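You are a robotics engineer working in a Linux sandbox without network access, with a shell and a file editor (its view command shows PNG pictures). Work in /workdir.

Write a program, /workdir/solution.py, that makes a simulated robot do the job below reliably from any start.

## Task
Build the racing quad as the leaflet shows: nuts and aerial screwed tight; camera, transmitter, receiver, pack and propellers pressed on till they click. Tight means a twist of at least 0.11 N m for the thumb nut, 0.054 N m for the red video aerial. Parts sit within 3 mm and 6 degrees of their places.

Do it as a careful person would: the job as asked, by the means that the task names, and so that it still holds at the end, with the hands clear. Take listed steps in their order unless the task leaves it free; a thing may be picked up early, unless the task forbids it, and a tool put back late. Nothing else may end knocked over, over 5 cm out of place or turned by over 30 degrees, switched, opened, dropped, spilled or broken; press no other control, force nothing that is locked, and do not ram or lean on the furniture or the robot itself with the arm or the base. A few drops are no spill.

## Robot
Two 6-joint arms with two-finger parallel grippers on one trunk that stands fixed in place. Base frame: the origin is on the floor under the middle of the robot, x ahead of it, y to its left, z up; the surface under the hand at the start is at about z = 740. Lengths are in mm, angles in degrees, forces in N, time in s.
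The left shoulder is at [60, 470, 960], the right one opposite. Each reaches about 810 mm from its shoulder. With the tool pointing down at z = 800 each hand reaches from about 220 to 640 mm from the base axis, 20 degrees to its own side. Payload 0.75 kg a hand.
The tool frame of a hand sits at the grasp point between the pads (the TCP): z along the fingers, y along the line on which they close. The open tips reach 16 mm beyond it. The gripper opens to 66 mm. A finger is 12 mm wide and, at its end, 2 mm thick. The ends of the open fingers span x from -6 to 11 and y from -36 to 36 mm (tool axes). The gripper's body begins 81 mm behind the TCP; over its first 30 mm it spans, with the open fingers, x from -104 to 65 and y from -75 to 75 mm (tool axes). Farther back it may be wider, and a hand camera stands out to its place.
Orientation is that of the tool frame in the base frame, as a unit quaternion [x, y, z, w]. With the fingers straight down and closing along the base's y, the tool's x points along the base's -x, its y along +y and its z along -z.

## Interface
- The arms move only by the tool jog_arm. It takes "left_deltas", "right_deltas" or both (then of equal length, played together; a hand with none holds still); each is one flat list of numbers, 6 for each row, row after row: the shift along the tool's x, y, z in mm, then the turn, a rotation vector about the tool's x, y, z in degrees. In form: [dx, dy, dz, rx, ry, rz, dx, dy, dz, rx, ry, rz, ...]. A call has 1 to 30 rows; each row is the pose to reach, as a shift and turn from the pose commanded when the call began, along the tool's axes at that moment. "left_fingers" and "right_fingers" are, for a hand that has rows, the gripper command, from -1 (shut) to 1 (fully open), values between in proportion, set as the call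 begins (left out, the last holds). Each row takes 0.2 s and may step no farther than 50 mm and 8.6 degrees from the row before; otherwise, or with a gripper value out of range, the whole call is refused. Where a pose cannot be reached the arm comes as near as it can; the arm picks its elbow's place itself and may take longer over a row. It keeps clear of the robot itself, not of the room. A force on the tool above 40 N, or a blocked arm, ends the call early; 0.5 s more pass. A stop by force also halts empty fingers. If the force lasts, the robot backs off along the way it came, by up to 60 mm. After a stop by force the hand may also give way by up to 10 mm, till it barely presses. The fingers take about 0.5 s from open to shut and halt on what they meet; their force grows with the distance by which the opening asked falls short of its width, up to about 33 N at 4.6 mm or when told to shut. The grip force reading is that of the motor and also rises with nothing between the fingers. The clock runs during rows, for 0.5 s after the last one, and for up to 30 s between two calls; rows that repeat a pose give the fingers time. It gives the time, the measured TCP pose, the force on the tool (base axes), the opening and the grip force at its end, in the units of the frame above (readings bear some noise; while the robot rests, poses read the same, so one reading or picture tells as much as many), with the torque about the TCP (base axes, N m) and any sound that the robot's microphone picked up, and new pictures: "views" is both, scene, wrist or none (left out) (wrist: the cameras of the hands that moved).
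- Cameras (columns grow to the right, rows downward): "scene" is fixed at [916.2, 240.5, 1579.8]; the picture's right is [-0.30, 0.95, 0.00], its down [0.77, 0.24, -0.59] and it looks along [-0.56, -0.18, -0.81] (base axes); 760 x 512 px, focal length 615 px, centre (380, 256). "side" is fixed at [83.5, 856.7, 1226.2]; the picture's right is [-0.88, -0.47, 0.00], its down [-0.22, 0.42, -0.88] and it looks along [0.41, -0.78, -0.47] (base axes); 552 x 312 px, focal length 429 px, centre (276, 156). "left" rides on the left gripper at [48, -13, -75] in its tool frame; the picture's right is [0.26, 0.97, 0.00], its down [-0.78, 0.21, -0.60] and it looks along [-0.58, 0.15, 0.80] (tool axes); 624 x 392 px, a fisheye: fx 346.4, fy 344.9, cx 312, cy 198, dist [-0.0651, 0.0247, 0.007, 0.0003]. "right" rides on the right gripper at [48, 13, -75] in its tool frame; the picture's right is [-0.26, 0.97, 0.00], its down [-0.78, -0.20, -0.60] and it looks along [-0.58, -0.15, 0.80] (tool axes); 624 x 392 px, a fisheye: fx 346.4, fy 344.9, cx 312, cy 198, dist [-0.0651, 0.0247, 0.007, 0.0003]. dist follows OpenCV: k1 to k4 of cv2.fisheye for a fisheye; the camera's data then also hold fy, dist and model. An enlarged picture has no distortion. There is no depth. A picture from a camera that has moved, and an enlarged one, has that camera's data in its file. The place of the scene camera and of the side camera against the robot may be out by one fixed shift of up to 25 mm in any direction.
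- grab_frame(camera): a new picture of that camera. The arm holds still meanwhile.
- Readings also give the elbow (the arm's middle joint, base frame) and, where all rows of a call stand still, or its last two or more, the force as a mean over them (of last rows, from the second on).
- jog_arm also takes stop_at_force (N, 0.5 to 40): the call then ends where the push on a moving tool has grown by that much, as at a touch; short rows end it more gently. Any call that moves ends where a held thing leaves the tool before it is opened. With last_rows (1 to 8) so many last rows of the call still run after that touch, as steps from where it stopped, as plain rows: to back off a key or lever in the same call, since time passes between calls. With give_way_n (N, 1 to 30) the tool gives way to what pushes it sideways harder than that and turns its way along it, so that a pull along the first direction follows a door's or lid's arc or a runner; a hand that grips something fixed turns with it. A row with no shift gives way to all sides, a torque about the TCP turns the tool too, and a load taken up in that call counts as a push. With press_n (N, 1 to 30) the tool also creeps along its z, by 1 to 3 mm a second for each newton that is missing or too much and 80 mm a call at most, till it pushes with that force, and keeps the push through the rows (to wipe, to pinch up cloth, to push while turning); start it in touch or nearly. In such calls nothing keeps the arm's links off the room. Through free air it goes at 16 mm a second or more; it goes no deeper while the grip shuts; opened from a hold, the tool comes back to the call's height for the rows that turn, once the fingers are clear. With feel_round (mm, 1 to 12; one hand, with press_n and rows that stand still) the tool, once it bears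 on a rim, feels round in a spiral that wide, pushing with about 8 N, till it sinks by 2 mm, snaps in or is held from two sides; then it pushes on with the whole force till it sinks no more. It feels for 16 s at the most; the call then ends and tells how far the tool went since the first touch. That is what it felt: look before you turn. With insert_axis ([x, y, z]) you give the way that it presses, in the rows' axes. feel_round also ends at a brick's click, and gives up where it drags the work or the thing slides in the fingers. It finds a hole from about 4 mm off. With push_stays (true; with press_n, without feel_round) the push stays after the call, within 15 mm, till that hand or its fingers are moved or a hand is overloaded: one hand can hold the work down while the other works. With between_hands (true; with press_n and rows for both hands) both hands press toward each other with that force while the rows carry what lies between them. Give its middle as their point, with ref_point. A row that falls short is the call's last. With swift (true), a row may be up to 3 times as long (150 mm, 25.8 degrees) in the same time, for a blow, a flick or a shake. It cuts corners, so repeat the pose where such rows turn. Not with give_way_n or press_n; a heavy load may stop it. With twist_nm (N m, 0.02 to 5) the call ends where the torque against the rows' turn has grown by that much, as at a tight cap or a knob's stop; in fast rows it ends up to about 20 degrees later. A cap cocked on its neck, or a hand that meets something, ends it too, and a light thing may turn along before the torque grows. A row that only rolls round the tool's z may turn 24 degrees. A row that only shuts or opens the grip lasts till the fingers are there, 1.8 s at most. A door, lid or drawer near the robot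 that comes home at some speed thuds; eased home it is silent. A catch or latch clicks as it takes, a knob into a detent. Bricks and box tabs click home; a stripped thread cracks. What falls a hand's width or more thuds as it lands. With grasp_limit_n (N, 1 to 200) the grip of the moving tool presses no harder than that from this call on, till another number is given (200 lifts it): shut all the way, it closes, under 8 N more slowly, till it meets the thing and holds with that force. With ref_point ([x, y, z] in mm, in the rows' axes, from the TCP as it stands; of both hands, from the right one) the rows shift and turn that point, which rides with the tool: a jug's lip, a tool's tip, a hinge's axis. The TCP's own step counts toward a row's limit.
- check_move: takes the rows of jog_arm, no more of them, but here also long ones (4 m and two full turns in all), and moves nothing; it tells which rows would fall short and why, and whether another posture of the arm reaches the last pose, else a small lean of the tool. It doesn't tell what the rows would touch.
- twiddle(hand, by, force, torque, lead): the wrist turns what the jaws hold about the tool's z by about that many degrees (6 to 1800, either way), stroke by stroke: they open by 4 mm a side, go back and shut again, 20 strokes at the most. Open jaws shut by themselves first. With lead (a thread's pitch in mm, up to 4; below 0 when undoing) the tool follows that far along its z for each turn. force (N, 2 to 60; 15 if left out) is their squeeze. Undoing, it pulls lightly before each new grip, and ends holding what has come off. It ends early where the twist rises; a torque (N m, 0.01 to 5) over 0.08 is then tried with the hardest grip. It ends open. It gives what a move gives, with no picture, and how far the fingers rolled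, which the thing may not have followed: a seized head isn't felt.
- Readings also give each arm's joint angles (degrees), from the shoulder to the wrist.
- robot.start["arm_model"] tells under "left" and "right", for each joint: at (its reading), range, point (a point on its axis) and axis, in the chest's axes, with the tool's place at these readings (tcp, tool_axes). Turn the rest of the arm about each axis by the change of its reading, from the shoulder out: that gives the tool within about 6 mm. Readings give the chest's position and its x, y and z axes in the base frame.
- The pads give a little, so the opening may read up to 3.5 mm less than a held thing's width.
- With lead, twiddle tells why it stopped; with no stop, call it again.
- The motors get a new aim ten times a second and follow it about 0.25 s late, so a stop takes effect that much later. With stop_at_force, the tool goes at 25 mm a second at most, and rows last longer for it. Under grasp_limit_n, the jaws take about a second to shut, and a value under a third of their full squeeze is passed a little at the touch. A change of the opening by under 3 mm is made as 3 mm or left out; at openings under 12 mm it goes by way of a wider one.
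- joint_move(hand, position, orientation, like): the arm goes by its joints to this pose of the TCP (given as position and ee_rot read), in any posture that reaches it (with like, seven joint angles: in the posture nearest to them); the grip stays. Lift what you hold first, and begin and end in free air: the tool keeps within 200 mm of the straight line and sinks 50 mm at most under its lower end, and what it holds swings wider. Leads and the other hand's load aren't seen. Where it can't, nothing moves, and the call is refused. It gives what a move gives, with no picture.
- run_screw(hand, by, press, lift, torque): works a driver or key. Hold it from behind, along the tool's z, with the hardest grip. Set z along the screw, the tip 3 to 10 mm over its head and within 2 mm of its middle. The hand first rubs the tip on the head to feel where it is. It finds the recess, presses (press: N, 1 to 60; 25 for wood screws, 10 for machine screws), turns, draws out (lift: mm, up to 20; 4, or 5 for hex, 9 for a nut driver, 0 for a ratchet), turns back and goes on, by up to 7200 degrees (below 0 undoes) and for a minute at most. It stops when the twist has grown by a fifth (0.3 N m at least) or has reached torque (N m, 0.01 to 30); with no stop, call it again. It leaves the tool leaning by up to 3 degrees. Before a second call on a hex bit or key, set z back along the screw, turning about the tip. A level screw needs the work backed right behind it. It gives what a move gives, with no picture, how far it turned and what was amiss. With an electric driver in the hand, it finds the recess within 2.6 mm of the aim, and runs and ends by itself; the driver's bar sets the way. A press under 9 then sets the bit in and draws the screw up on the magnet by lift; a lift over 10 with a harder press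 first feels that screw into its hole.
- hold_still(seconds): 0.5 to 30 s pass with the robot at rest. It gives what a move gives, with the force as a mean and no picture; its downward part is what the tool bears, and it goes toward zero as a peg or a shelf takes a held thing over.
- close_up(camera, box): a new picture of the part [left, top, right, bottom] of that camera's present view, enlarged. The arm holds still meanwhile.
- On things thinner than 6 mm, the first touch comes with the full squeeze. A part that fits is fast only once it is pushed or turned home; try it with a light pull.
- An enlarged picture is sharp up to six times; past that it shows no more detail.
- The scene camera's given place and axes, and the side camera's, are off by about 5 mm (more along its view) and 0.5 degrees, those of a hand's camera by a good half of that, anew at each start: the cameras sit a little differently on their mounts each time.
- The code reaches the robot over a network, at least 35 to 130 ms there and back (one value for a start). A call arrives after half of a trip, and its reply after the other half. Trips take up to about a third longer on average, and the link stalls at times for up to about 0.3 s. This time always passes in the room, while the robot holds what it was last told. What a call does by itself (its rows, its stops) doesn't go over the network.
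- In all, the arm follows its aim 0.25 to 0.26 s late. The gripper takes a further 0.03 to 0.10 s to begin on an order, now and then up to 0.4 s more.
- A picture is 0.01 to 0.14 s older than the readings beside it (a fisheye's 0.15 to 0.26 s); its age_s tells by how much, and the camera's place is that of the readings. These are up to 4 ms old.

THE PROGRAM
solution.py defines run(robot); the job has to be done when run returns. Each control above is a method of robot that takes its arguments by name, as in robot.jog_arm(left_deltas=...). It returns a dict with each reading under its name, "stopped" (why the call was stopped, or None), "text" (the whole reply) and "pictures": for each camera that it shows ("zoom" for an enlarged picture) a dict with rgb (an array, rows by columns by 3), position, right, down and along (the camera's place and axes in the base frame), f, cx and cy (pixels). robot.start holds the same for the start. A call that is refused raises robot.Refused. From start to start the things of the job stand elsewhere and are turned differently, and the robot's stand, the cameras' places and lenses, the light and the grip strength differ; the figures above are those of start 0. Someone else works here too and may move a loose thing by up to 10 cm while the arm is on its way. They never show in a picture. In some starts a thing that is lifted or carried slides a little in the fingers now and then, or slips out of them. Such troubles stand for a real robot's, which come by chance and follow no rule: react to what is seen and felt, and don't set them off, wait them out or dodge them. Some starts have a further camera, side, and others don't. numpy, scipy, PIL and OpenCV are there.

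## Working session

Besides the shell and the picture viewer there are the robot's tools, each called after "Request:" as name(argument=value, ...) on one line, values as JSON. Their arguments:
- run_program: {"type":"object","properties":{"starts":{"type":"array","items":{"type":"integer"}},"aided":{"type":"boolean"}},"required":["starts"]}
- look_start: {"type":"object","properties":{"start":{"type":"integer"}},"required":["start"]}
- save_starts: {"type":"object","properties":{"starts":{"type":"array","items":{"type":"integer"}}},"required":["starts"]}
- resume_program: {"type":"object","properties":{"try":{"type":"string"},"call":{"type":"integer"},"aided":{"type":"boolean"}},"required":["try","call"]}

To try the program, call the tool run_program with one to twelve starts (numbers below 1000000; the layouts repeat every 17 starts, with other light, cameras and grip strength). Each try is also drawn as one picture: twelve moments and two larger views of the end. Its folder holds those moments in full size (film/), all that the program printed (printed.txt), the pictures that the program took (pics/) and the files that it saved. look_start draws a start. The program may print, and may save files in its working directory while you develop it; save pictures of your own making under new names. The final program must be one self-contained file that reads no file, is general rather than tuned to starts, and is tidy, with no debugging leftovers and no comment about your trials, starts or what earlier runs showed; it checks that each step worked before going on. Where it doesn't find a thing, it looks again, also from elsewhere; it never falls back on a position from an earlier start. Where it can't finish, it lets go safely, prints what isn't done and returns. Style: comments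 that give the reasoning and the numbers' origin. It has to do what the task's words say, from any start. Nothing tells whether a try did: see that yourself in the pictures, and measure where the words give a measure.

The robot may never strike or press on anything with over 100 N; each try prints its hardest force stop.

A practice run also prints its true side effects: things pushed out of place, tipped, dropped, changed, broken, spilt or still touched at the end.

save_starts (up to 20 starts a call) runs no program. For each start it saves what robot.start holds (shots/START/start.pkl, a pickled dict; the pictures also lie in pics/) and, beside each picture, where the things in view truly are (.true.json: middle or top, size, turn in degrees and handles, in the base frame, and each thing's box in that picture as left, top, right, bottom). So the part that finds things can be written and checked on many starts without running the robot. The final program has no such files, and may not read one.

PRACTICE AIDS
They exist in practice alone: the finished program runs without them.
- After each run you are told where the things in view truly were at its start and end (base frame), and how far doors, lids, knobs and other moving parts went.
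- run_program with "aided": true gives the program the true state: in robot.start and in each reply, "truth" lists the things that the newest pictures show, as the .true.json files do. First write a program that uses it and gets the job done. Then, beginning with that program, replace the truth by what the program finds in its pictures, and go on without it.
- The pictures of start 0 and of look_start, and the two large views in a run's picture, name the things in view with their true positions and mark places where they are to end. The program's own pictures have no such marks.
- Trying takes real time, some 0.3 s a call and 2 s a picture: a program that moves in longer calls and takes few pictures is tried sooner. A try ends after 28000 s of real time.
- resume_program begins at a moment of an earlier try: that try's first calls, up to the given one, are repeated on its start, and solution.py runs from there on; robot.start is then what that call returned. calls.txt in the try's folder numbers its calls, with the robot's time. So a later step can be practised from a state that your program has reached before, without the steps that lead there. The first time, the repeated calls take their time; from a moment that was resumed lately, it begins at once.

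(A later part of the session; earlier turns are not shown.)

```bash
cd /workdir && cat src/a_geom.py src/b_shape.py src/c_models.py
```

```text
import itertools

import cv2
import numpy as np
from scipy.spatial.transform import Rotation

cv2.setNumThreads(1)

# ============================================================================
# Geometry.  A pose is a 4 x 4 matrix; lengths are mm, angles degrees unless a
# name says otherwise.
# ============================================================================
X, Y, Z = np.eye(3)
EYE = np.eye(4)
SIGNS = list(itertools.product((-1, 1), repeat=2))


def unit(v):
    v = np.asarray(v, float)
    return v / (np.linalg.norm(v, axis=-1, keepdims=True) + 1e-12)


def norm(v):
    return float(np.linalg.norm(v))


def exp_rot(radians):
    return cv2.Rodrigues(np.asarray(radians, float))[0]


def log_rot(R):
    """The rotation vector of R, in radians."""
    return Rotation.from_matrix(R).as_rotvec()


def rot(axis, degrees):
    return exp_rot(unit(axis) * np.radians(degrees))


def angle(a, b):
    return float(np.degrees(np.arccos(np.clip(unit(a) @ unit(b), -1, 1))))


def turn_of(R):
    return float(np.degrees(np.arccos(np.clip((np.trace(R[:3, :3]) - 1) / 2, -1, 1))))


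def align(a, b):
    """The smallest rotation that takes the direction a to the direction b."""
    axis = np.cross(a, b)
    if norm(axis) < 1e-9:
        axis = np.cross(a, X if abs(unit(a)[0]) < 0.9 else Y)
    return rot(axis, angle(a, b))


def heading(v):
    return float(np.degrees(np.arctan2(v[1], v[0])))


def spin(axis, degrees):
    """Rotations about x, y or z (0, 1, 2), one for each angle of an array."""
    a, i, j = np.radians(degrees), (axis + 1) % 3, (axis + 2) % 3
    R = np.zeros(np.shape(a) + (3, 3))
    R[..., axis, axis] = 1
    R[..., i, i] = R[..., j, j] = np.cos(a)
    R[..., j, i], R[..., i, j] = np.sin(a), -np.sin(a)
    return R


def wrap(value, period=360.0):
    return (value + period / 2) % period - period / 2


def pose(R=None, p=(0, 0, 0)):
    """A pose, or an array of poses."""
    R = np.eye(3) if R is None else R
    T = np.zeros(np.broadcast_shapes(R.shape[:-2], np.shape(p)[:-1]) + (4, 4))
    T[..., :3, :3], T[..., :3, 3], T[..., 3, 3] = R, p, 1
    return T


def shift(*p):
    return pose(None, p if len(p) == 3 else p[0])


def about(point, R):
    """The rotation R about a point, as a pose."""
    return pose(R, point - R @ point)


def inv(T):
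    R = np.swapaxes(T[..., :3, :3], -1, -2)
    return pose(R, -(R @ T[..., :3, 3:])[..., 0])


def apply(T, points):
    """Points moved by a pose; an array of poses gives an array of such sets."""
    moved = np.asarray(points, float) @ np.swapaxes(T[..., :3, :3], -1, -2)
    return moved + (T[..., None, :3, 3] if moved.ndim == T.ndim else T[..., :3, 3])


def gap(A, B):
    """The step from pose B to pose A: its turn (radians) and the move of the origin."""
    turn = log_rot(A[..., :3, :3] @ np.swapaxes(B[..., :3, :3], -1, -2))
    return np.concatenate([turn, A[..., :3, 3] - B[..., :3, 3]], -1)


def stepped(T, step):
    return pose(exp_rot(step[:3]) @ T[:3, :3], T[:3, 3] + step[3:])


def carry(lever):
    """The matrix that gives a step (turn, move) anew for a point so far away."""
    M = np.eye(6)
    M[3:, :3] = np.cross(lever, np.eye(3))
    return M


def between(A, B, share):
    """The pose that lies this share of the way from A to B."""
    R = A[:3, :3] @ exp_rot(share * log_rot(A[:3, :3].T @ B[:3, :3]))
    return pose(R, A[:3, 3] + share * (B[:3, 3] - A[:3, 3]))


# ============================================================================
# Shapes.  Every thing is a union of convex solids with flat marks on them.
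# One description serves to find a thing, to measure it and to keep clear of it.
# ============================================================================
# Hue, its tolerance, then the ranges of saturation and of brightness (as a
# share of the mat's), wide enough for shadow on one side and glare on the other.
COLOURS = {
    "red": (358, 13, 0.28, 2, 0.12, 9),
    "orange": (22, 9, 0.58, 2, 0.2, 9),
    "yellow": (48, 11, 0.5, 2, 0.3, 9),
    "gold": (43, 12, 0.62, 2, 0.2, 9),
    "green": (135, 35, 0.25, 2, 0.15, 9),
    "blue": (218, 16, 0.42, 2, 0.25, 9),
    "purple": (282, 22, 0.25, 2, 0.15, 9),
    "wood": (36, 10, 0.2, 0.66, 0.3, 9),
    "cream": (40, 35, 0.05, 0.33, 0.6, 9),
    "white": (0, 999, -1, 0.17, 1.0, 9),
    "pale": (0, 999, -1, 0.3, 0.3, 9),
    "steel": (0, 999, -1, 0.36, 0.1, 9),
    "carbon": (0, 999, -1, 0.45, -1, 0.8),
    "black": (0, 999, -1, 2, -1, 0.55),
    "any": (0, 999, -1, 2, -1, 9),
}
COLOUR_INDEX = {name: i for i, name in enumerate(COLOURS)}
COLOUR_TABLE = np.array(list(COLOURS.values()), np.float32)
TELLING = np.array([name not in ("pale", "steel", "any") for name in COLOURS])
MOST_FACES = 26


def disc(radius, x=0.0, y=0.0, corners=None):
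    corners = corners or (24 if radius > 5 else 16 if radius > 1.9 else 12)
    a = np.arange(corners) * 2 * np.pi / corners
    return np.c_[x + radius * np.cos(a), y + radius * np.sin(a)]


def rect(x0, x1, y0, y1, radius=0.0):
    """A rectangle, anticlockwise, its corners rounded by the radius."""
    (x0, x1), (y0, y1) = sorted((x0, x1)), sorted((y0, y1))
    r = radius
    corners = [(x1 - r, y1 - r), (x0 + r, y1 - r), (x0 + r, y0 + r), (x1 - r, y0 + r)]
    steps = np.radians([0, 30, 60, 90] if r else [0])
    return np.array([(x + r * np.cos(a + k * np.pi / 2), y + r * np.sin(a + k * np.pi / 2))
                     for k, (x, y) in enumerate(corners) for a in steps])


class Solid:
    """The convex body between two outlines of like form at two heights."""

    def __init__(self, colour, low, z0, z1, high=None, at=EYE, bevel=0.0, side=None):
        high = low if high is None else high
        n = len(low)
        V = apply(at, np.r_[np.c_[low, np.full(n, z0)], np.c_[high, np.full(n, z1)]])
        i, j = np.arange(n), np.roll(np.arange(n), -1)
        sides = unit(np.cross(V[n + j] - V[i], V[n + i] - V[j]))
        self.normals = np.r_[sides, [-at[:3, 2]], [at[:3, 2]]]
        offsets = -(V @ self.normals.T).max(0)
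        self.planes = np.c_[self.normals, offsets]
        self.vertices, self.bevel = V, bevel
        self.faces = [(a, b, n + b, n + a) for a, b in zip(i, j)] + [tuple(i), tuple(n + i)]
        self.colours = [COLOUR_INDEX[side or colour]] * n + [COLOUR_INDEX[colour]] * 2
        # Each edge: its two ends and the two faces that meet in it.
        self.edges = np.r_[np.c_[i, j, i, np.full(n, n)], np.c_[n + i, n + j, i, np.full(n, n + 1)],
                           np.c_[j, n + j, i, j]]


def rod(colour, radius, z0, z1, x=0.0, y=0.0, top=None, **more):
    low = disc(radius, x, y)
    return Solid(colour, low, z0, z1, disc(top or radius, x, y, len(low)), **more)


class Mark:
    """A print or an opening in a face that looks along the z of 'at'."""

    def __init__(self, colour, outline, z, at=EYE):
        self.colour, self.outline = COLOUR_INDEX[colour], np.asarray(outline, np.float32)
        self.at = at @ shift(0, 0, z)

    def covers(self, points):
        local = apply(inv(self.at), points)
        return np.array([abs(z) < 0.05 and cv2.pointPolygonTest(self.outline, (x, y), False) >= 0
                         for x, y, z in local.tolist()], bool)


class Shape:
    """Solids and marks, with points spread along their edges and over their faces."""

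    def __init__(self, items, step=1.2):
        self.solids = [s for s in items if isinstance(s, Solid)]
        self.marks = [m for m in items if isinstance(m, Mark)]
        self.vertices = np.concatenate([s.vertices for s in self.solids])
        low, high = self.vertices.min(0), self.vertices.max(0)
        self.centre, self.radius = (low + high) / 2, norm(high - low) / 2
        self.planes = np.array([np.r_[s.planes, s.planes[[0] * (MOST_FACES - len(s.planes))]]
                                for s in self.solids], np.float32)
        self.middles = np.array([s.vertices.mean(0) for s in self.solids])
        self.radii = np.array([np.linalg.norm(s.vertices - s.vertices.mean(0), axis=1).max()
                               for s in self.solids])
        self._sample_edges(step)
        self._sample_faces(1.7 * step)

    def edge_table(self):
        """A row for each edge: ends, face normals, outward way, colours, bevel."""
        rows = []
        for s in self.solids:
            a, b, f, g = s.edges.T
            colours = np.array(s.colours)
            rows.append(np.c_[s.vertices[a], s.vertices[b], s.normals[f], s.normals[g],
                              unit(s.normals[f] + s.normals[g]), colours[f], colours[g],
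                              np.full(len(a), s.bevel)])
        for m in self.marks:
            a = apply(m.at, np.c_[m.outline, np.zeros(len(m.outline))])
            b, up = np.roll(a, -1, 0), np.tile(m.at[:3, 2], (len(a), 1))
            rows.append(np.c_[a, b, up, up, unit(np.cross(b - a, up)),
                              np.tile([m.colour, m.colour, 0], (len(a), 1))])
        return np.concatenate(rows)

    def _sample_edges(self, step):
        table = self.edge_table()
        lengths = np.linalg.norm(table[:, 3:6] - table[:, :3], axis=1)
        counts = np.ceil(lengths / step).astype(int)
        row = np.repeat(np.arange(len(table)), counts)
        share = np.concatenate([(np.arange(n) + 0.5) / n for n in counts])
        t = table[row]
        points = t[:, :3] + share[:, None] * (t[:, 3:6] - t[:, :3])
        n1, n2 = t[:, 6:9], t[:, 9:12]
        bend = (n1 * n2).sum(1)
        # An edge is none where it is buried, or where a face of like colour runs on.
        square = (np.abs(bend) < 0.3)[:, None]
        gone = self.depth(points + 0.1 * (n1 + n2)) < 0
        for a, b, colour in ((n1, n2, t[:, 15]), (n2, n1, t[:, 16])):
            depths = self.depths(points + np.where(square, 0.2 * (b - a), 0.1 * (a + b)))
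            alike = np.array([s.colours[-1] for s in self.solids]) == colour[:, None]
            gone |= ((depths < 0) & alike).any(1) & (self.depth(points + 0.2 * (a + b)) > 0) \
                & (self.depth(points + 0.2 * (a - b)) > 0)
        keep = np.random.default_rng(0).permutation(np.nonzero(~gone)[0])
        t = t[keep]
        self.edge_row, self.edge_share, self.edge_points = row[keep], share[keep], points[keep]
        self.edge_along, self.edge_out = unit(t[:, 3:6] - t[:, :3]), t[:, 12:15]
        self.edge_normals = np.stack([t[:, 6:9], t[:, 9:12]])
        self.edge_colours, self.edge_bevel = t[:, 15:17].T.astype(int), t[:, 17]
        self.edge_length = (lengths / counts)[row[keep]]
        self.edge_printed = bend[keep] > 0.9999
        self.edge_sharp = bend[keep] < 0.8

    def _sample_faces(self, step):
        rng, points, normals, colours = np.random.default_rng(0), [], [], []
        for s in self.solids:
            for face, normal, colour in zip(s.faces, s.normals, s.colours):
                v = s.vertices[list(face)]
                a, b = v[1:-1] - v[0], v[2:] - v[0]
                areas = np.linalg.norm(np.cross(a, b), axis=1) / 2
                count = int(areas.sum() / step ** 2 + rng.random())
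                k = rng.choice(len(areas), count, p=areas / areas.sum())
                u = np.sort(rng.random((count, 2)), axis=1)
                points.append(v[0] + u[:, :1] * a[k] + (u[:, 1:] - u[:, :1]) * b[k])
                normals += [normal] * count
                colours += [colour] * count
        points, normals, colours = np.concatenate(points), np.array(normals), np.array(colours)
        for m in self.marks:
            colours[m.covers(points)] = m.colour
        keep = rng.permutation(np.nonzero(self.depth(points + 0.1 * normals) > 0)[0])
        self.face_points, self.face_normals = points[keep], normals[keep]
        self.face_colours, self.face_area = colours[keep], step ** 2

    def depths(self, points):
        """How far each point lies outside each solid, at the least (below 0: inside)."""
        gap = np.linalg.norm(points[:, None] - self.middles, axis=2) - self.radii
        i, k = np.nonzero(gap < 12)
        planes = self.planes[k]
        exact = (np.einsum("nfc,nc->nf", planes[..., :3], points[i]) + planes[..., 3]).max(1)
        gap[i, k] = np.maximum(exact, gap[i, k])
        return gap

    def depth(self, points):
        return self.depths(points).min(1)

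    def hides(self, points, eye, margin=-0.12):
        """Which points the solids, grown by the margin, hide from an eye."""
        way = eye - points
        to_middle = self.middles - eye
        along = unit(-way) @ to_middle.T
        near = (to_middle ** 2).sum(1) - along ** 2 < (self.radii + abs(margin)) ** 2
        i, k = np.nonzero(near)
        planes = self.planes[k]
        start = np.einsum("nfc,nc->nf", planes[..., :3], points[i].astype(np.float32))
        rate = np.einsum("nfc,nc->nf", planes[..., :3], way[i].astype(np.float32))
        t = -(start + planes[..., 3] - margin) / np.where(np.abs(rate) < 1e-6, 1e-6, rate)
        enter = np.where(rate <= -1e-6, t, 0).max(1)
        leave = np.where(rate > -1e-6, t, 1).min(1)
        hidden = np.zeros(len(points), bool)
        hidden[i[enter < leave]] = True
        return hidden


# ============================================================================
# The kit, measured from close pictures against the mat's 20 mm grid.  Each part
# is drawn as it sits in the finished quad: x to the tail, z up, z = 0 its foot.
# ============================================================================
UNDER = pose(rot(X, 180))
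STACK, PEG = 15.25, 28.35               # the tall and the short pins, on the diagonals
POST_X, POST_Y, POST_TOP = 54.2, 21.0, 29.0
NOSE_SEAT, TAIL_SEAT = -67.3, 72.3
MOTOR, SOCKET = 95.0, 4.5               # the motor along its arm, the socket on the transmitter


def pin(radius, low, high, x=0.0, y=0.0):
    """A steel pin with a chamfered tip."""
    return [rod("steel", radius, low, high - 2.2, x, y),
            rod("steel", radius, high - 2.2, high, x, y, top=radius - 1)]


def base_plate():
    """The base plate in its wooden jig; z = 0 is the plate's top."""
    items = [Solid("carbon", rect(-82.5, 88.5, -27.1, 27.1, 5), -3, 0),
             Solid("carbon", rect(-35.2, 35.2, -35.2, 35.2, 5), -3, 0), Mark("any", disc(6.9), 0)]
    for s in (-1, 1):
        items += [Mark("any", rect(s * 36.2, s * 48.2, -6.9, 6.9, 3), 0),
                  Solid("wood", rect(-10, 10, s * 35.7, s * 43.7), -9, 0)]
    items += [Solid("wood", rect(x, x + 8, -12, 12), -9, 0) for x in (-91, 89)]
    for sx, sy in SIGNS:
        items += pin(1.85, 0, 27, sx * STACK, sy * STACK) + pin(1.85, 0, 9, sx * PEG, sy * PEG)
        x, y = sx * POST_X, sy * POST_Y
        items += [rod("red", 3, 0, POST_TOP, x, y)] + pin(2, POST_TOP, 41, x, y)
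        for middle, a, b, high in ((NOSE_SEAT, 10, 10, 6), (TAIL_SEAT, 11.35, 12.35, 7)):
            x, y = middle + sx * a, sy * b
            items += [Solid("orange", rect(x, x + sx * 2.4, y - sy * 4.4, y + sy * 2.4), 0, high),
                      Solid("orange", rect(x - sx * 4.4, x + sx * 2.4, y, y + sy * 2.4), 0, high)]
    return Shape(items, 1.5)


def motor_arm():
    """x runs from the inner hole to the motor; the foot under the motor reaches the mat."""
    return Shape([
        Solid("white", rect(-7.5, MOTOR, -6.55, 6.55, 2), 0, 5, side="pale"),
        rod("white", 14, 0, 5, MOTOR, side="pale"),
        Solid("black", rect(28.7, 84, -1.7, 1.7), 5, 6.5),
        Solid("black", rect(44.8, 54.6, -6.8, 6.8), -0.3, 6.6),
        rod("orange", 7, -9, 0, MOTOR, top=9), rod("black", 11, 5, 8, MOTOR),
        rod("steel", 12.05, 8, 17.4, MOTOR), rod("red", 12.05, 17.4, 22.1, MOTOR), *pin(1.5, 22.1, 30.2, MOTOR)
    ] + [Mark("black", disc(2.15, hole), z, at) for hole in (0, 18.5) for z, at in ((5, EYE), (0, UNDER))])


def grommets():
    return [item for sx, sy in SIGNS for item in (
        rod("black", 3.95, 0, 9, sx * STACK, sy * STACK), Mark("black", disc(2.15, sx * STACK, sy * STACK), 9))]


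def speed_controller():
    return Shape(grommets() + [
        Solid("green", rect(-21, 21, -21, 21, 3), 3.6, 5.1), Solid("pale", rect(-8.7, 8.7, -21, 21), 5.1, 8.5),
        Solid("yellow", rect(19, 33, -8, 8), 0.7, 8.5, bevel=0.6)])


def flight_controller():
    arrow = [(-18.5, 0), (-12, -6), (-12, -2.2), (-5.5, -2.2), (-5.5, 2.2), (-12, 2.2), (-12, 6)]
    return Shape(grommets() + [
        Solid("blue", rect(-21, 21, -21, 21, 3), 3.6, 5.1), Solid("black", rect(-2, 10, -6, 6), 5.1, 6),
        Mark("white", arrow, 5.1)
    ] + [Solid("white", rect(-8, 8, s * 15, s * 21.1), 0.5, 8.6, side="pale") for s in (-1, 1)])


def nose_camera():
    return Shape([Solid("red", rect(-9.5, 9.5, -9.5, 9.5), 0, 24, bevel=1.1),
                  rod("black", 6.6, 9.5, 18.4, at=pose(rot(Y, -90), (0, 0, 15)), bevel=0.5)], 0.8)


def transmitter():
    return Shape([
        Solid("steel", rect(-11.1, 11.1, -12, 12), 0, 13.9, bevel=0.5),
        Solid("gold", disc(4.3, SOCKET, 0, 6), 13.9, 17.8), rod("gold", 2.9, 17.8, 25.4, SOCKET),
        rod("gold", 2.9, 25.4, 27, SOCKET, top=1.9)
    ] + [Solid("steel", rect(-10, -3.4, y - 0.7, y + 0.7), 13.9, 16.5)
         for y in (-10.3, -6.5, -2.2, 2.2, 6.5, 10.3)], 0.8)


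def top_plate():
    return Shape([
        Solid("white", rect(-63.2, 62.2, -28.1, 28.1, 5), 0, 3, side="pale"),
        Solid("orange", rect(-54, -46, -4, 4), 3, 8, bevel=0.6), Mark("any", rect(42.4, 56, -7.9, 7.9, 3), 3)
    ] + [Solid("orange", rect(x, x + 2.5, -9.2, 9.2), 3, 9, bevel=0.6) for x in (-34.2, 39.7)]
        + [Solid("orange", rect(-20, 28, s * 17.6, s * 20.6), 3, 11.9, bevel=0.6) for s in (-1, 1)]
        + [Mark("any", disc(2.25, sx * POST_X, sy * POST_Y), z, at) for sx, sy in SIGNS
           for z, at in ((3, EYE), (0, UNDER))], 1.5)


def thumb_nut():
    return Shape([rod("gold", 6.9, 0, 11.05), Mark("black", disc(2.25), 11.05),
                  Mark("black", disc(2.25), 0, UNDER)], 0.6)


def race_pack():
    return Shape([
        Solid("yellow", rect(-35, 35, -17, 17), 0, 26, bevel=2.2),
        Solid("black", rect(35, 45, -6.9, 6.9), 14, 22, bevel=0.6)
    ] + [Mark("black", rect(s * 21, s * 26.8, -15, 15), 26) for s in (-1, 1)], 1.3)


def receiver():
    return Shape([Solid("white", rect(-11, 11, -11, 11), 0, 9, bevel=1, side="pale"),
                  Solid("cream", rect(-10, 10, -10, 10), 9, 13, bevel=0.4, side="pale"),
                  Mark("pale", disc(6), 13)], 0.8)


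def aerial():
    return Shape([rod("gold", 5.9, 0, 12.7), rod("gold", 5.9, 12.7, 14.2, top=4.8),
                  rod("black", 2.3, 14.2, 55), rod("red", 9, 55, 71), rod("red", 9, 71, 74.1, top=6)], 1)


def propeller(colour, pitch):
    """The blades lie along y; each is near enough a flat leaf, pitched about its length."""
    leaf = np.array([(3.2, 6), (6.6, 21), (6.8, 31), (4.6, 43.5), (1.2, 51.3)])
    leaf = np.r_[leaf, leaf[::-1] * (-1, 1)]
    blades = [Solid(colour, leaf, -0.2, 0.2, at=pose(rot(Z, a) @ rot(Y, pitch), (0, 0, 4.5))) for a in (0, 180)]
    return Shape([rod(colour, 6.4, 0, 8.9), Mark("black", disc(1.7), 8.9)] + blades, 1)


# The hand, measured by the other hand's camera.  Cuts through the finger on the
# tool's +y side, its tip in the plane y = 0: z, then the ranges of x and of y.
FINGER_CUTS = [(16, -2.3, 7.3, -0.3, 1.05), (-22, -17.9, 14.6, 4, 18), (-32, -22.5, 18, 5, 22),
               (-44, -28, 27, 6.5, 25), (-70, -26, 24, 7, 25)]
# The rail, the small camera, the motor, the housing behind it and the wrist: ranges of x, y and z.
BODY_BOXES = [(-24, 32, -77, 77, -98, -68), (30, 68, -27, 27, -90, -64), (-42, 28, -28, 28, -132, -90),
              (-108, -40, -28, 28, -138, -88), (-38, 38, -38, 38, -225, -130)]


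def finger(side):
    def cut(row):
        return rect(row[1], row[2], side * row[3], side * row[4])

    return Shape([Solid("black", cut(b), b[0], a[0], cut(a)) for a, b in zip(FINGER_CUTS, FINGER_CUTS[1:])], 1)
```

```bash
cd /workdir && cat src/d_vision.py src/e_grid.py
```

```text
# ============================================================================
# Pictures, and fitting shapes to them.
# ============================================================================
def likeness(hsv, colour):
    """How well pixels fit the colours of these indices, from 0 to 1."""
    hue, wide, s0, s1, v0, v1 = np.moveaxis(COLOUR_TABLE[colour], -1, 0)
    off = np.abs((hsv[..., 0] - hue + 180) % 360 - 180)
    s, v = hsv[..., 1], hsv[..., 2]
    least = np.minimum((wide - off) / 8, np.minimum(s - s0, s1 - s) / 0.12)
    return np.clip(0.5 + np.minimum(least, np.minimum(v - v0, v1 - v) / 0.2), 0, 1)


def lookup(image, pixels):
    flat = np.ascontiguousarray(pixels, np.float32).reshape(-1, 2)
    padded = np.resize(flat, (-(-len(flat) // 1000), 1000, 2))
    values = cv2.remap(image, padded, None, cv2.INTER_LINEAR, borderMode=cv2.BORDER_REPLICATE)
    return values.reshape(-1, *image.shape[2:])[:len(flat)].reshape(*pixels.shape[:-1], *image.shape[2:])


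class Picture:
    """An enlarged picture (so free of distortion) and the pose of its camera."""

    def __init__(self, data, camera, grey=None):
        self.rgb, self.camera = np.asarray(data["rgb"], np.uint8), camera
        self.f, self.middle = data["f"], np.array([data["cx"], data["cy"]])
        self.size = np.array(self.rgb.shape[1::-1])
        self.blockers = []
        self.grey = self._mat_colour(grey)
        self.forget()

    def forget(self):
        self._balanced, self._slopes = None, {}

    def _mat_colour(self, last):
        """The mat is the largest pale, nearly grey area; it sets the white balance."""
        small = cv2.resize(self.rgb, (78, 78), interpolation=cv2.INTER_AREA).reshape(-1, 3) + 1.0
        hue = small / small.mean(1, keepdims=True)
        like = (small.mean(1) > 90) & (np.abs(hue - (0.96, 1.0, 1.04)).max(1) < 0.14)
        if last is not None:
            like &= np.abs(hue - last / last.mean()).max(1) < 0.05
        if like.mean() < 0.1:
            return np.array([165.0, 172.0, 178.0]) if last is None else last
        return np.median(small[like], axis=0)

    @property
    def balanced(self):
        """The colours, scaled so that the mat has brightness 1 and is as blue-grey as it is."""
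        if self._balanced is None:
            gain = (np.array([0.94, 0.98, 1.0]) / self.grey).astype(np.float32)
            self._balanced = cv2.GaussianBlur(self.rgb.astype(np.float32), (0, 0), 0.8) * gain
        return self._balanced

    def like_mat(self):
        """Where the picture has the mat's tint, which the wood, the paper and the floor lack."""
        red, green, blue = cv2.split(cv2.GaussianBlur(self.balanced, (0, 0), 3))
        return (green > 0.33) & (np.abs(blue - red - 0.09 * green) < 0.1 * green) \
            & (np.abs(blue + red - 2 * green) < 0.12 * green)

    def colour_at(self, pixels):
        rgb = lookup(self.balanced, pixels)
        return cv2.cvtColor(rgb.reshape(-1, 1, 3), cv2.COLOR_RGB2HSV).reshape(rgb.shape)

    def slopes(self, blur):
        """The products of the colour slopes, as shares of the brightness around."""
        if blur not in self._slopes:
            smooth = cv2.GaussianBlur(self.rgb.astype(np.float32), (0, 0), blur)
            level = cv2.blur(smooth.mean(2), (int(6 * blur) | 1,) * 2) + 30
            dx, dy = (cv2.Sobel(smooth, cv2.CV_32F, k, 1 - k) for k in (1, 0))
            sums = np.dstack([np.einsum("ijk,ijk->ij", a, b) for a, b in ((dx, dx), (dx, dy), (dy, dy))])
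            self._slopes[blur] = sums * (((blur + 0.8) * 0.18 / level) ** 2)[..., None]
        return self._slopes[blur]

    def edge_strength(self, pixels, normals, blur):
        """The step of colour across lines with these normals, less that along them."""
        xx, xy, yy = np.moveaxis(lookup(self.slopes(blur), pixels), -1, 0)
        nx, ny = normals[..., 0], normals[..., 1]
        across = xx * nx * nx + 2 * xy * nx * ny + yy * ny * ny
        return np.sqrt(np.maximum(across - 3 * (xx + yy - across), 0))

    def project(self, points):
        """Pixels and depths of points of the world."""
        local = (points - self.camera[:3, 3]) @ self.camera[:3, :3]
        return self.middle + self.f * local[..., :2] / np.maximum(local[..., 2:], 1), local[..., 2]

    def rays(self, pixels):
        flat = (np.asarray(pixels, float) - self.middle) / self.f
        return np.concatenate([flat, np.ones_like(flat[..., :1])], -1) @ self.camera[:3, :3].T

    def on_level(self, pixels, z):
        rays, eye = self.rays(pixels), self.camera[:3, 3]
        return eye + rays * ((z - eye[2]) / np.minimum(rays[..., 2], -1e-3))[..., None]

    def inside(self, pixels, margin=3):
        return ((pixels > margin) & (pixels < self.size - 1 - margin)).all(-1)

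    def shows(self, points, others=()):
        """Which points lie in the picture with neither the fingers nor other things before them."""
        pixels, depths = self.project(points)
        seen = self.inside(pixels) & (depths > 20)
        for shape, T, margin in [(s, self.camera @ T, m) for s, T, m in self.blockers] \
                + [(s, T, 0.0) for s, T in others]:
            back = inv(T)
            eye = apply(back, self.camera[:3, 3])
            local = apply(back, points[seen])
            seen[seen] = ~shape.hides(local + (margin + 0.5) * unit(eye - local), eye, margin)
        return seen


def outline(shape, T, picture, others=(), most=600, only=None):
    """The shape's edge points that the picture should show, and what is known of each."""
    eye = apply(inv(T), picture.camera[:3, 3])
    facing = np.einsum("knc,nc->kn", shape.edge_normals, unit(eye - shape.edge_points))
    front = facing > 0
    rim = front[0] != front[1]
    wanted = rim | (facing.min(0) > 0.15) & (shape.edge_sharp | shape.edge_printed)
    index = np.nonzero(wanted if only is None else wanted & only)[0]
    index = index[picture.inside(picture.project(apply(T, shape.edge_points[index]))[0])]
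    share = min(1.0, 1.6 * most / max(len(index), 1))
    index = index[:int(1.6 * most)]
    points = shape.edge_points[index]
    index = index[~shape.hides(points, eye)]
    points, along, out = shape.edge_points[index], shape.edge_along[index], shape.edge_out[index]
    # A rounded edge shows its rim where the line of sight grazes it.
    graze = unit(np.cross(along, eye - points))
    graze *= np.where((graze * out).sum(1) < 0, -1, 1)[:, None]
    bulge = np.where(rim[index, None], graze, out)
    points = apply(T, points + shape.edge_bevel[index, None] * (bulge - 2 ** 0.5 * out))
    seen = picture.shows(points, others)
    index, points = index[seen], points[seen]
    normals = graze[seen] @ T[:3, :3].T
    pixels, depths = picture.project(points)
    across = normals @ picture.camera[:3, :2]
    stretch = picture.f / depths / np.maximum(np.linalg.norm(across, axis=1), 1e-6)
    foreshortening = np.linalg.norm(np.cross(along[seen], unit(eye - shape.edge_points[index])), axis=1)
    face = np.argmax(facing[:, index], axis=0)
    return dict(index=index, points=points, normals=normals, pixels=pixels, across=unit(across),
                scale=stretch, length=shape.edge_length[index] * foreshortening / share,
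                colour=shape.edge_colours[face, index], crease=~(rim | shape.edge_printed)[index])


def edges_near(picture, line, reach):
    """Up to four edges of the picture across each outline point: offsets in mm and merits."""
    scale = float(np.median(line["scale"]))
    pixels = float(np.clip(reach * scale, 3, 90))
    blur = 1.0 if pixels < 16 else 2.0
    steps = np.arange(-int(pixels / blur) - 1, int(pixels / blur) + 2) * blur
    across = line["across"][:, None]
    strength = picture.edge_strength(line["pixels"][:, None] + steps[:, None] * across, across, blur)
    before, here, after = strength[:, :-2], strength[:, 1:-1], strength[:, 2:]
    peaks = np.where((here > before) & (here >= after), here, 0)
    best = np.argsort(-peaks / (1 + np.abs(steps[1:-1]) / pixels), axis=1)[:, :4]
    before, here, after, peaks = (np.take_along_axis(a, best, 1) for a in (before, here, after, peaks))
    offset = steps[1:-1][best] + blur * np.clip(
        0.5 * (before - after) / np.minimum(before - 2 * here + after, -1e-9), -0.5, 0.5)
    # An edge is the likelier ours, the more its inner side has our colour and its outer has not.
    aside = np.clip(0.6 * scale, 2, 4)
    colour = line["colour"][:, None]
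    inner, outer = (likeness(picture.colour_at(
        line["pixels"][:, None] + (offset + d)[..., None] * across), colour) for d in (-aside, aside))
    rim = TELLING[colour] & ~line["crease"][:, None]
    merit = peaks ** 2 / (peaks ** 2 + 0.07 ** 2) * (0.2 + 0.8 * inner) * (1 - 0.4 * outer * rim)
    return offset / line["scale"][:, None], merit


class Fit:
    """A fitted pose, how well its edges and colours agree, and how sure it is."""

    def __init__(self, T, edges=0.0, length=0.0, colours=0.0, area=0.0, information=None):
        self.T, self.edges, self.length = T, edges, length
        self.colours, self.area, self.information = colours, area, information

    @property
    def score(self):
        """The evidence for the pose: agreeing edge length and area count, the rest counts against."""
        return self.length * (self.edges - 0.3) + 0.15 * self.area * (self.colours - 0.55)


def belief(turn, move, R=None):
    """The information of a pose known to these degrees and mm about and along the axes R."""
    R = np.eye(3) if R is None else R
    information = np.zeros((6, 6))
    information[:3, :3] = R @ np.diag(np.radians(np.ones(3) * turn) ** -2.0) @ R.T
    information[3:, 3:] = R @ np.diag((np.ones(3) * move) ** -2.0) @ R.T
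    return information


def edge_equations(picture, line, offset, merit, centre, step, width):
    """Weights and residuals of the edges once the pose has made a step (turn, move)."""
    J = np.c_[np.cross(line["points"] - centre, line["normals"]), line["normals"]]
    miss = offset - (J @ step)[:, None]
    pull = merit * np.exp(-0.5 * (miss / width) ** 2)
    pull /= pull.sum(1, keepdims=True) + 0.25
    # Errors of the model and of the edge run on along some 8 mm, so count that as one reading.
    noise = np.hypot(0.12, 0.5 / line["scale"]) + 0.15 * width + 0.15 * line["crease"]
    weight = pull * (line["length"] / 8 / noise ** 2)[:, None]
    return J, weight.sum(1), (weight * offset).sum(1)


def fit(shape, T, pictures, prior, reach=4.0, others=(), most=500, only=None, finest=0.0):
    """Move the shape from T, held back by the prior, till its edges lie on those of the pictures.

    It looks 'reach' mm to either side at first, and half as far in each further round.
    """
    first, anchor = T, apply(T, shape.centre)
    information = prior
    while True:
        centre = apply(T, shape.centre)
        lines = [(p, outline(shape, T, p, others, most, only)) for p in pictures]
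        lines = [(p, line, *edges_near(p, line, reach)) for p, line in lines if len(line["index"]) > 5]
        if not lines:
            return Fit(T, information=prior)
        pixel = 1 / max(np.median(line["scale"]) for _, line, _, _ in lines)
        least = max(0.25, 0.9 * pixel, finest)
        gone = np.r_[log_rot(T[:3, :3] @ first[:3, :3].T), centre - anchor]
        step = np.zeros(6)
        for width in np.maximum(reach * np.array([0.6, 0.5, 0.4, 0.33, 0.27, 0.22, 0.2]), least):
            information, pull = prior.copy(), -prior @ gone
            for p, line, offset, merit in lines:
                J, weight, target = edge_equations(p, line, offset, merit, centre, step, width)
                information += J.T @ (J * weight[:, None])
                pull += J.T @ target
            step = np.linalg.solve(information, pull)
        T = shift(step[3:]) @ about(centre, exp_rot(step[:3])) @ T
        if reach <= 3.2 * least:
            return judge(shape, T, pictures, others, most, only, information)
        reach = max(reach / 2, 3 * least)


def judge(shape, T, pictures, others=(), most=500, only=None, information=None):
    """How much of the shape's outline and colour the pictures bear out at this pose."""
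    length = found = area = agreeing = 0.0
    for picture in pictures:
        line = outline(shape, T, picture, others, most, only)
        if len(line["index"]) <= 5:
            continue
        width = max(0.35, 0.9 / np.median(line["scale"]))
        offset, merit = edges_near(picture, line, 2.5 * width)
        support = np.minimum(1.5 * merit, 1) * np.exp(-0.5 * (offset / width) ** 2)
        weight = line["length"] * np.where(line["crease"], 0.5, 1)
        length, found = length + weight.sum(), found + weight @ support.max(1)
        eye = apply(inv(T), picture.camera[:3, 3])
        points, colours = shape.face_points[:most], shape.face_colours[:most]
        facing = (shape.face_normals[:most] * unit(eye - points)).sum(1)
        seen = (facing > 0.1) & TELLING[colours]
        seen[seen] = ~shape.hides(points[seen], eye)
        seen[seen] = picture.shows(apply(T, points[seen]), others)
        if seen.any():
            like = likeness(picture.colour_at(picture.project(apply(T, points[seen]))[0]), colours[seen])
            weight = facing[seen] * shape.face_area * len(shape.face_points) / len(points)
            area, agreeing = area + weight.sum(), agreeing + weight @ like
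    return Fit(T, found / max(length, 1e-6), length, agreeing / max(area, 1e-6), area, information)


# ============================================================================
# The mat's grid tells where a camera truly is: wholly, but for steps of one
# square.  The world frame is the base frame, shifted so that the grid's lines
# lie at multiples of its pitch.
# ============================================================================
PITCH = 20.0
TABLE, MAT = 740.0, 749.0


class Grid:
    """The faint bright lines in a picture, as rays of the camera."""

    def __init__(self, picture, on_mat=None):
        camera = picture.camera
        distance = (camera[2, 3] - MAT) / max(0.4, -camera[2, 2])
        pixels, normals, self.weights = self._ridges(picture, distance)
        R = camera[:3, :3]
        here = picture.on_level(pixels, MAT)
        along = unit(picture.on_level(pixels + normals[:, ::-1] * (-1, 1), MAT) - here)
        rays = picture.rays(pixels)
        self.axis = np.argmin(np.abs(along[:, :2]), axis=1)
        keep = (np.abs(along[:, :2]).min(1) < 0.3) & (unit(rays)[:, 2] < -0.4)
        if on_mat is not None:
            keep &= on_mat(here)
        self.rays, self.axis, self.weights = rays[keep] @ R, self.axis[keep], self.weights[keep]
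        self.usable = min((self.axis == k).sum() for k in (0, 1)) > 100
        self.pixels_a_mm = picture.f / distance

    @staticmethod
    def _ridges(picture, distance):
        """Points on crests of brightness about 1 mm wide, away from edges and colour."""
        rgb = picture.rgb.astype(np.float32)
        s = float(np.clip(0.55 * picture.f / distance, 1.3, 4))
        smooth = cv2.GaussianBlur(np.log(rgb.mean(2) + 8), (0, 0), s)

        def slope(image, k):
            return cv2.Sobel(image, cv2.CV_32F, 1 - k, k, scale=1 / 8)

        gx, gy = slope(smooth, 0), slope(smooth, 1)
        xx, xy, yy = slope(gx, 0), slope(gx, 1), slope(gy, 1)
        bend = (xx + yy - np.sqrt((xx - yy) ** 2 + 4 * xy ** 2)) / 2
        bad = (np.hypot(gx, gy) * s > 0.06) | ~picture.like_mat()
        bad = cv2.dilate(bad.astype(np.uint8), np.ones((int(4 * s) | 1,) * 2, np.uint8)) > 0
        bad[:6] = bad[-6:] = bad[:, :6] = bad[:, -6:] = True
        v, u = np.nonzero((-bend * s * s > 0.003) & ~bad)
        a = 0.5 * np.arctan2(2 * xy[v, u], (xx - yy)[v, u]) + np.pi / 2
        normals = np.c_[np.cos(a), np.sin(a)]
        crest = -(gx[v, u] * normals[:, 0] + gy[v, u] * normals[:, 1]) / bend[v, u]
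        # Grain makes short crests, a line long ones.
        crests = np.zeros(bad.shape, np.uint8)
        crests[v, u] = np.abs(crest) < 0.6
        _, labels, stats, _ = cv2.connectedComponentsWithStats(crests)
        on = (crests[v, u] > 0) & (stats[labels[v, u], 2:4].max(1) > 5 * s + 2)
        weights = np.minimum(-bend[v, u] * s * s / 0.015, 1)
        return (np.c_[u, v] + crest[:, None] * normals)[on], normals[on], weights[on]

    def _sharpness(self, k, R, height, angles):
        """How sharply one family of lines bunches, for each turn about z and tilt along it."""
        mine = np.nonzero(self.axis == k)[0]
        mine = mine[np.argsort(-self.weights[mine])[:2000]]
        weights = np.tile(self.weights[mine], len(angles))
        cos, sin = (f(np.radians(angles))[:, None] for f in (np.cos, np.sin))
        table = []
        for yaw in angles:
            r = self.rays[mine] @ (rot(Z, yaw) @ R).T
            place = r[:, k] * height / -(r[:, 2] * cos + (1 - 2 * k) * r[:, 1 - k] * sin)
            place = (np.clip(place + 600, 0, 1198) + 1200 * np.arange(len(angles))[:, None]).ravel()
            low, size = place.astype(int), 1200 * len(angles)
            counts = np.bincount(low, weights * (low + 1 - place), size) \
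                + np.bincount(low + 1, weights * (place - low), size)
            counts = counts.reshape(len(angles), -1)
            table.append(((counts - cv2.blur(counts, (9, 1))) ** 2).sum(1))
        return np.array(table) / np.max(table)

    def search(self, camera):
        """The camera's pose, from a guess that may be 9 degrees and a sixth in height out."""
        R, eye = camera[:3, :3], camera[:3, 3].copy()
        angles = np.arange(-9, 9.1, 0.5)
        first, second = (self._sharpness(k, R, eye[2] - MAT, angles) for k in (0, 1))
        i = np.argmax(first.max(1) + second.max(1))
        R = exp_rot(np.radians([angles[first[i].argmax()], angles[second[i].argmax()], 0])) \
            @ rot(Z, angles[i]) @ R
        rays = self.rays @ R.T
        heights = (eye[2] - MAT) * np.arange(0.84, 1.16, 0.003)
        waves = [(self.weights * np.exp(2j * np.pi * rays[:, k] / -rays[:, 2] * heights[:, None] / PITCH)
                  )[:, self.axis == k].sum(1) for k in (0, 1)]
        i = np.argmax(abs(waves[0]) + abs(waves[1]))
        eye[2] = MAT + heights[i]
        for k in (0, 1):
            eye[k] += wrap(-np.angle(waves[k][i]) / (2 * np.pi) * PITCH - eye[k], PITCH)
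        return self.track(pose(R, eye), belief(2, 8))

    def track(self, camera, prior):
        """The pose near the guess that lays the lines on the grid, its information, or None."""
        first, rows = camera, np.arange(len(self.axis))
        # Some 15 mm of a clear line count as one reading, good to 0.12 mm.
        worth = self.weights / (15 * self.pixels_a_mm) / 0.12 ** 2
        for width in (6, 4.5, 3, 2.2, 1.5, 1, 0.8, 0.7, 0.6, 0.6):
            rays = self.rays @ camera[:3, :3].T
            rays *= ((MAT - camera[2, 3]) / rays[:, 2])[:, None]
            miss = wrap(camera[self.axis, 3] + rays[rows, self.axis], PITCH)
            normals = np.eye(3)[self.axis]
            normals[:, 2] = -rays[rows, self.axis] / rays[:, 2]
            J = np.c_[np.cross(rays, normals), normals]
            weight = worth * np.clip(1 - (miss / width) ** 2, 0, 1) ** 2 * min(1, 1.5 / width)
            information = J.T @ (J * weight[:, None])
            pull = -J.T @ (weight * miss) - prior @ gap(camera, first)
            camera = stepped(camera, np.linalg.solve(information + prior, pull))
        on = np.abs(miss) < 0.5
        if self.weights[on].sum() < 0.35 * self.weights.sum() \
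                or min(worth[on & (self.axis == k)].sum() for k in (0, 1)) < 150:
            return None
        return camera, information
```

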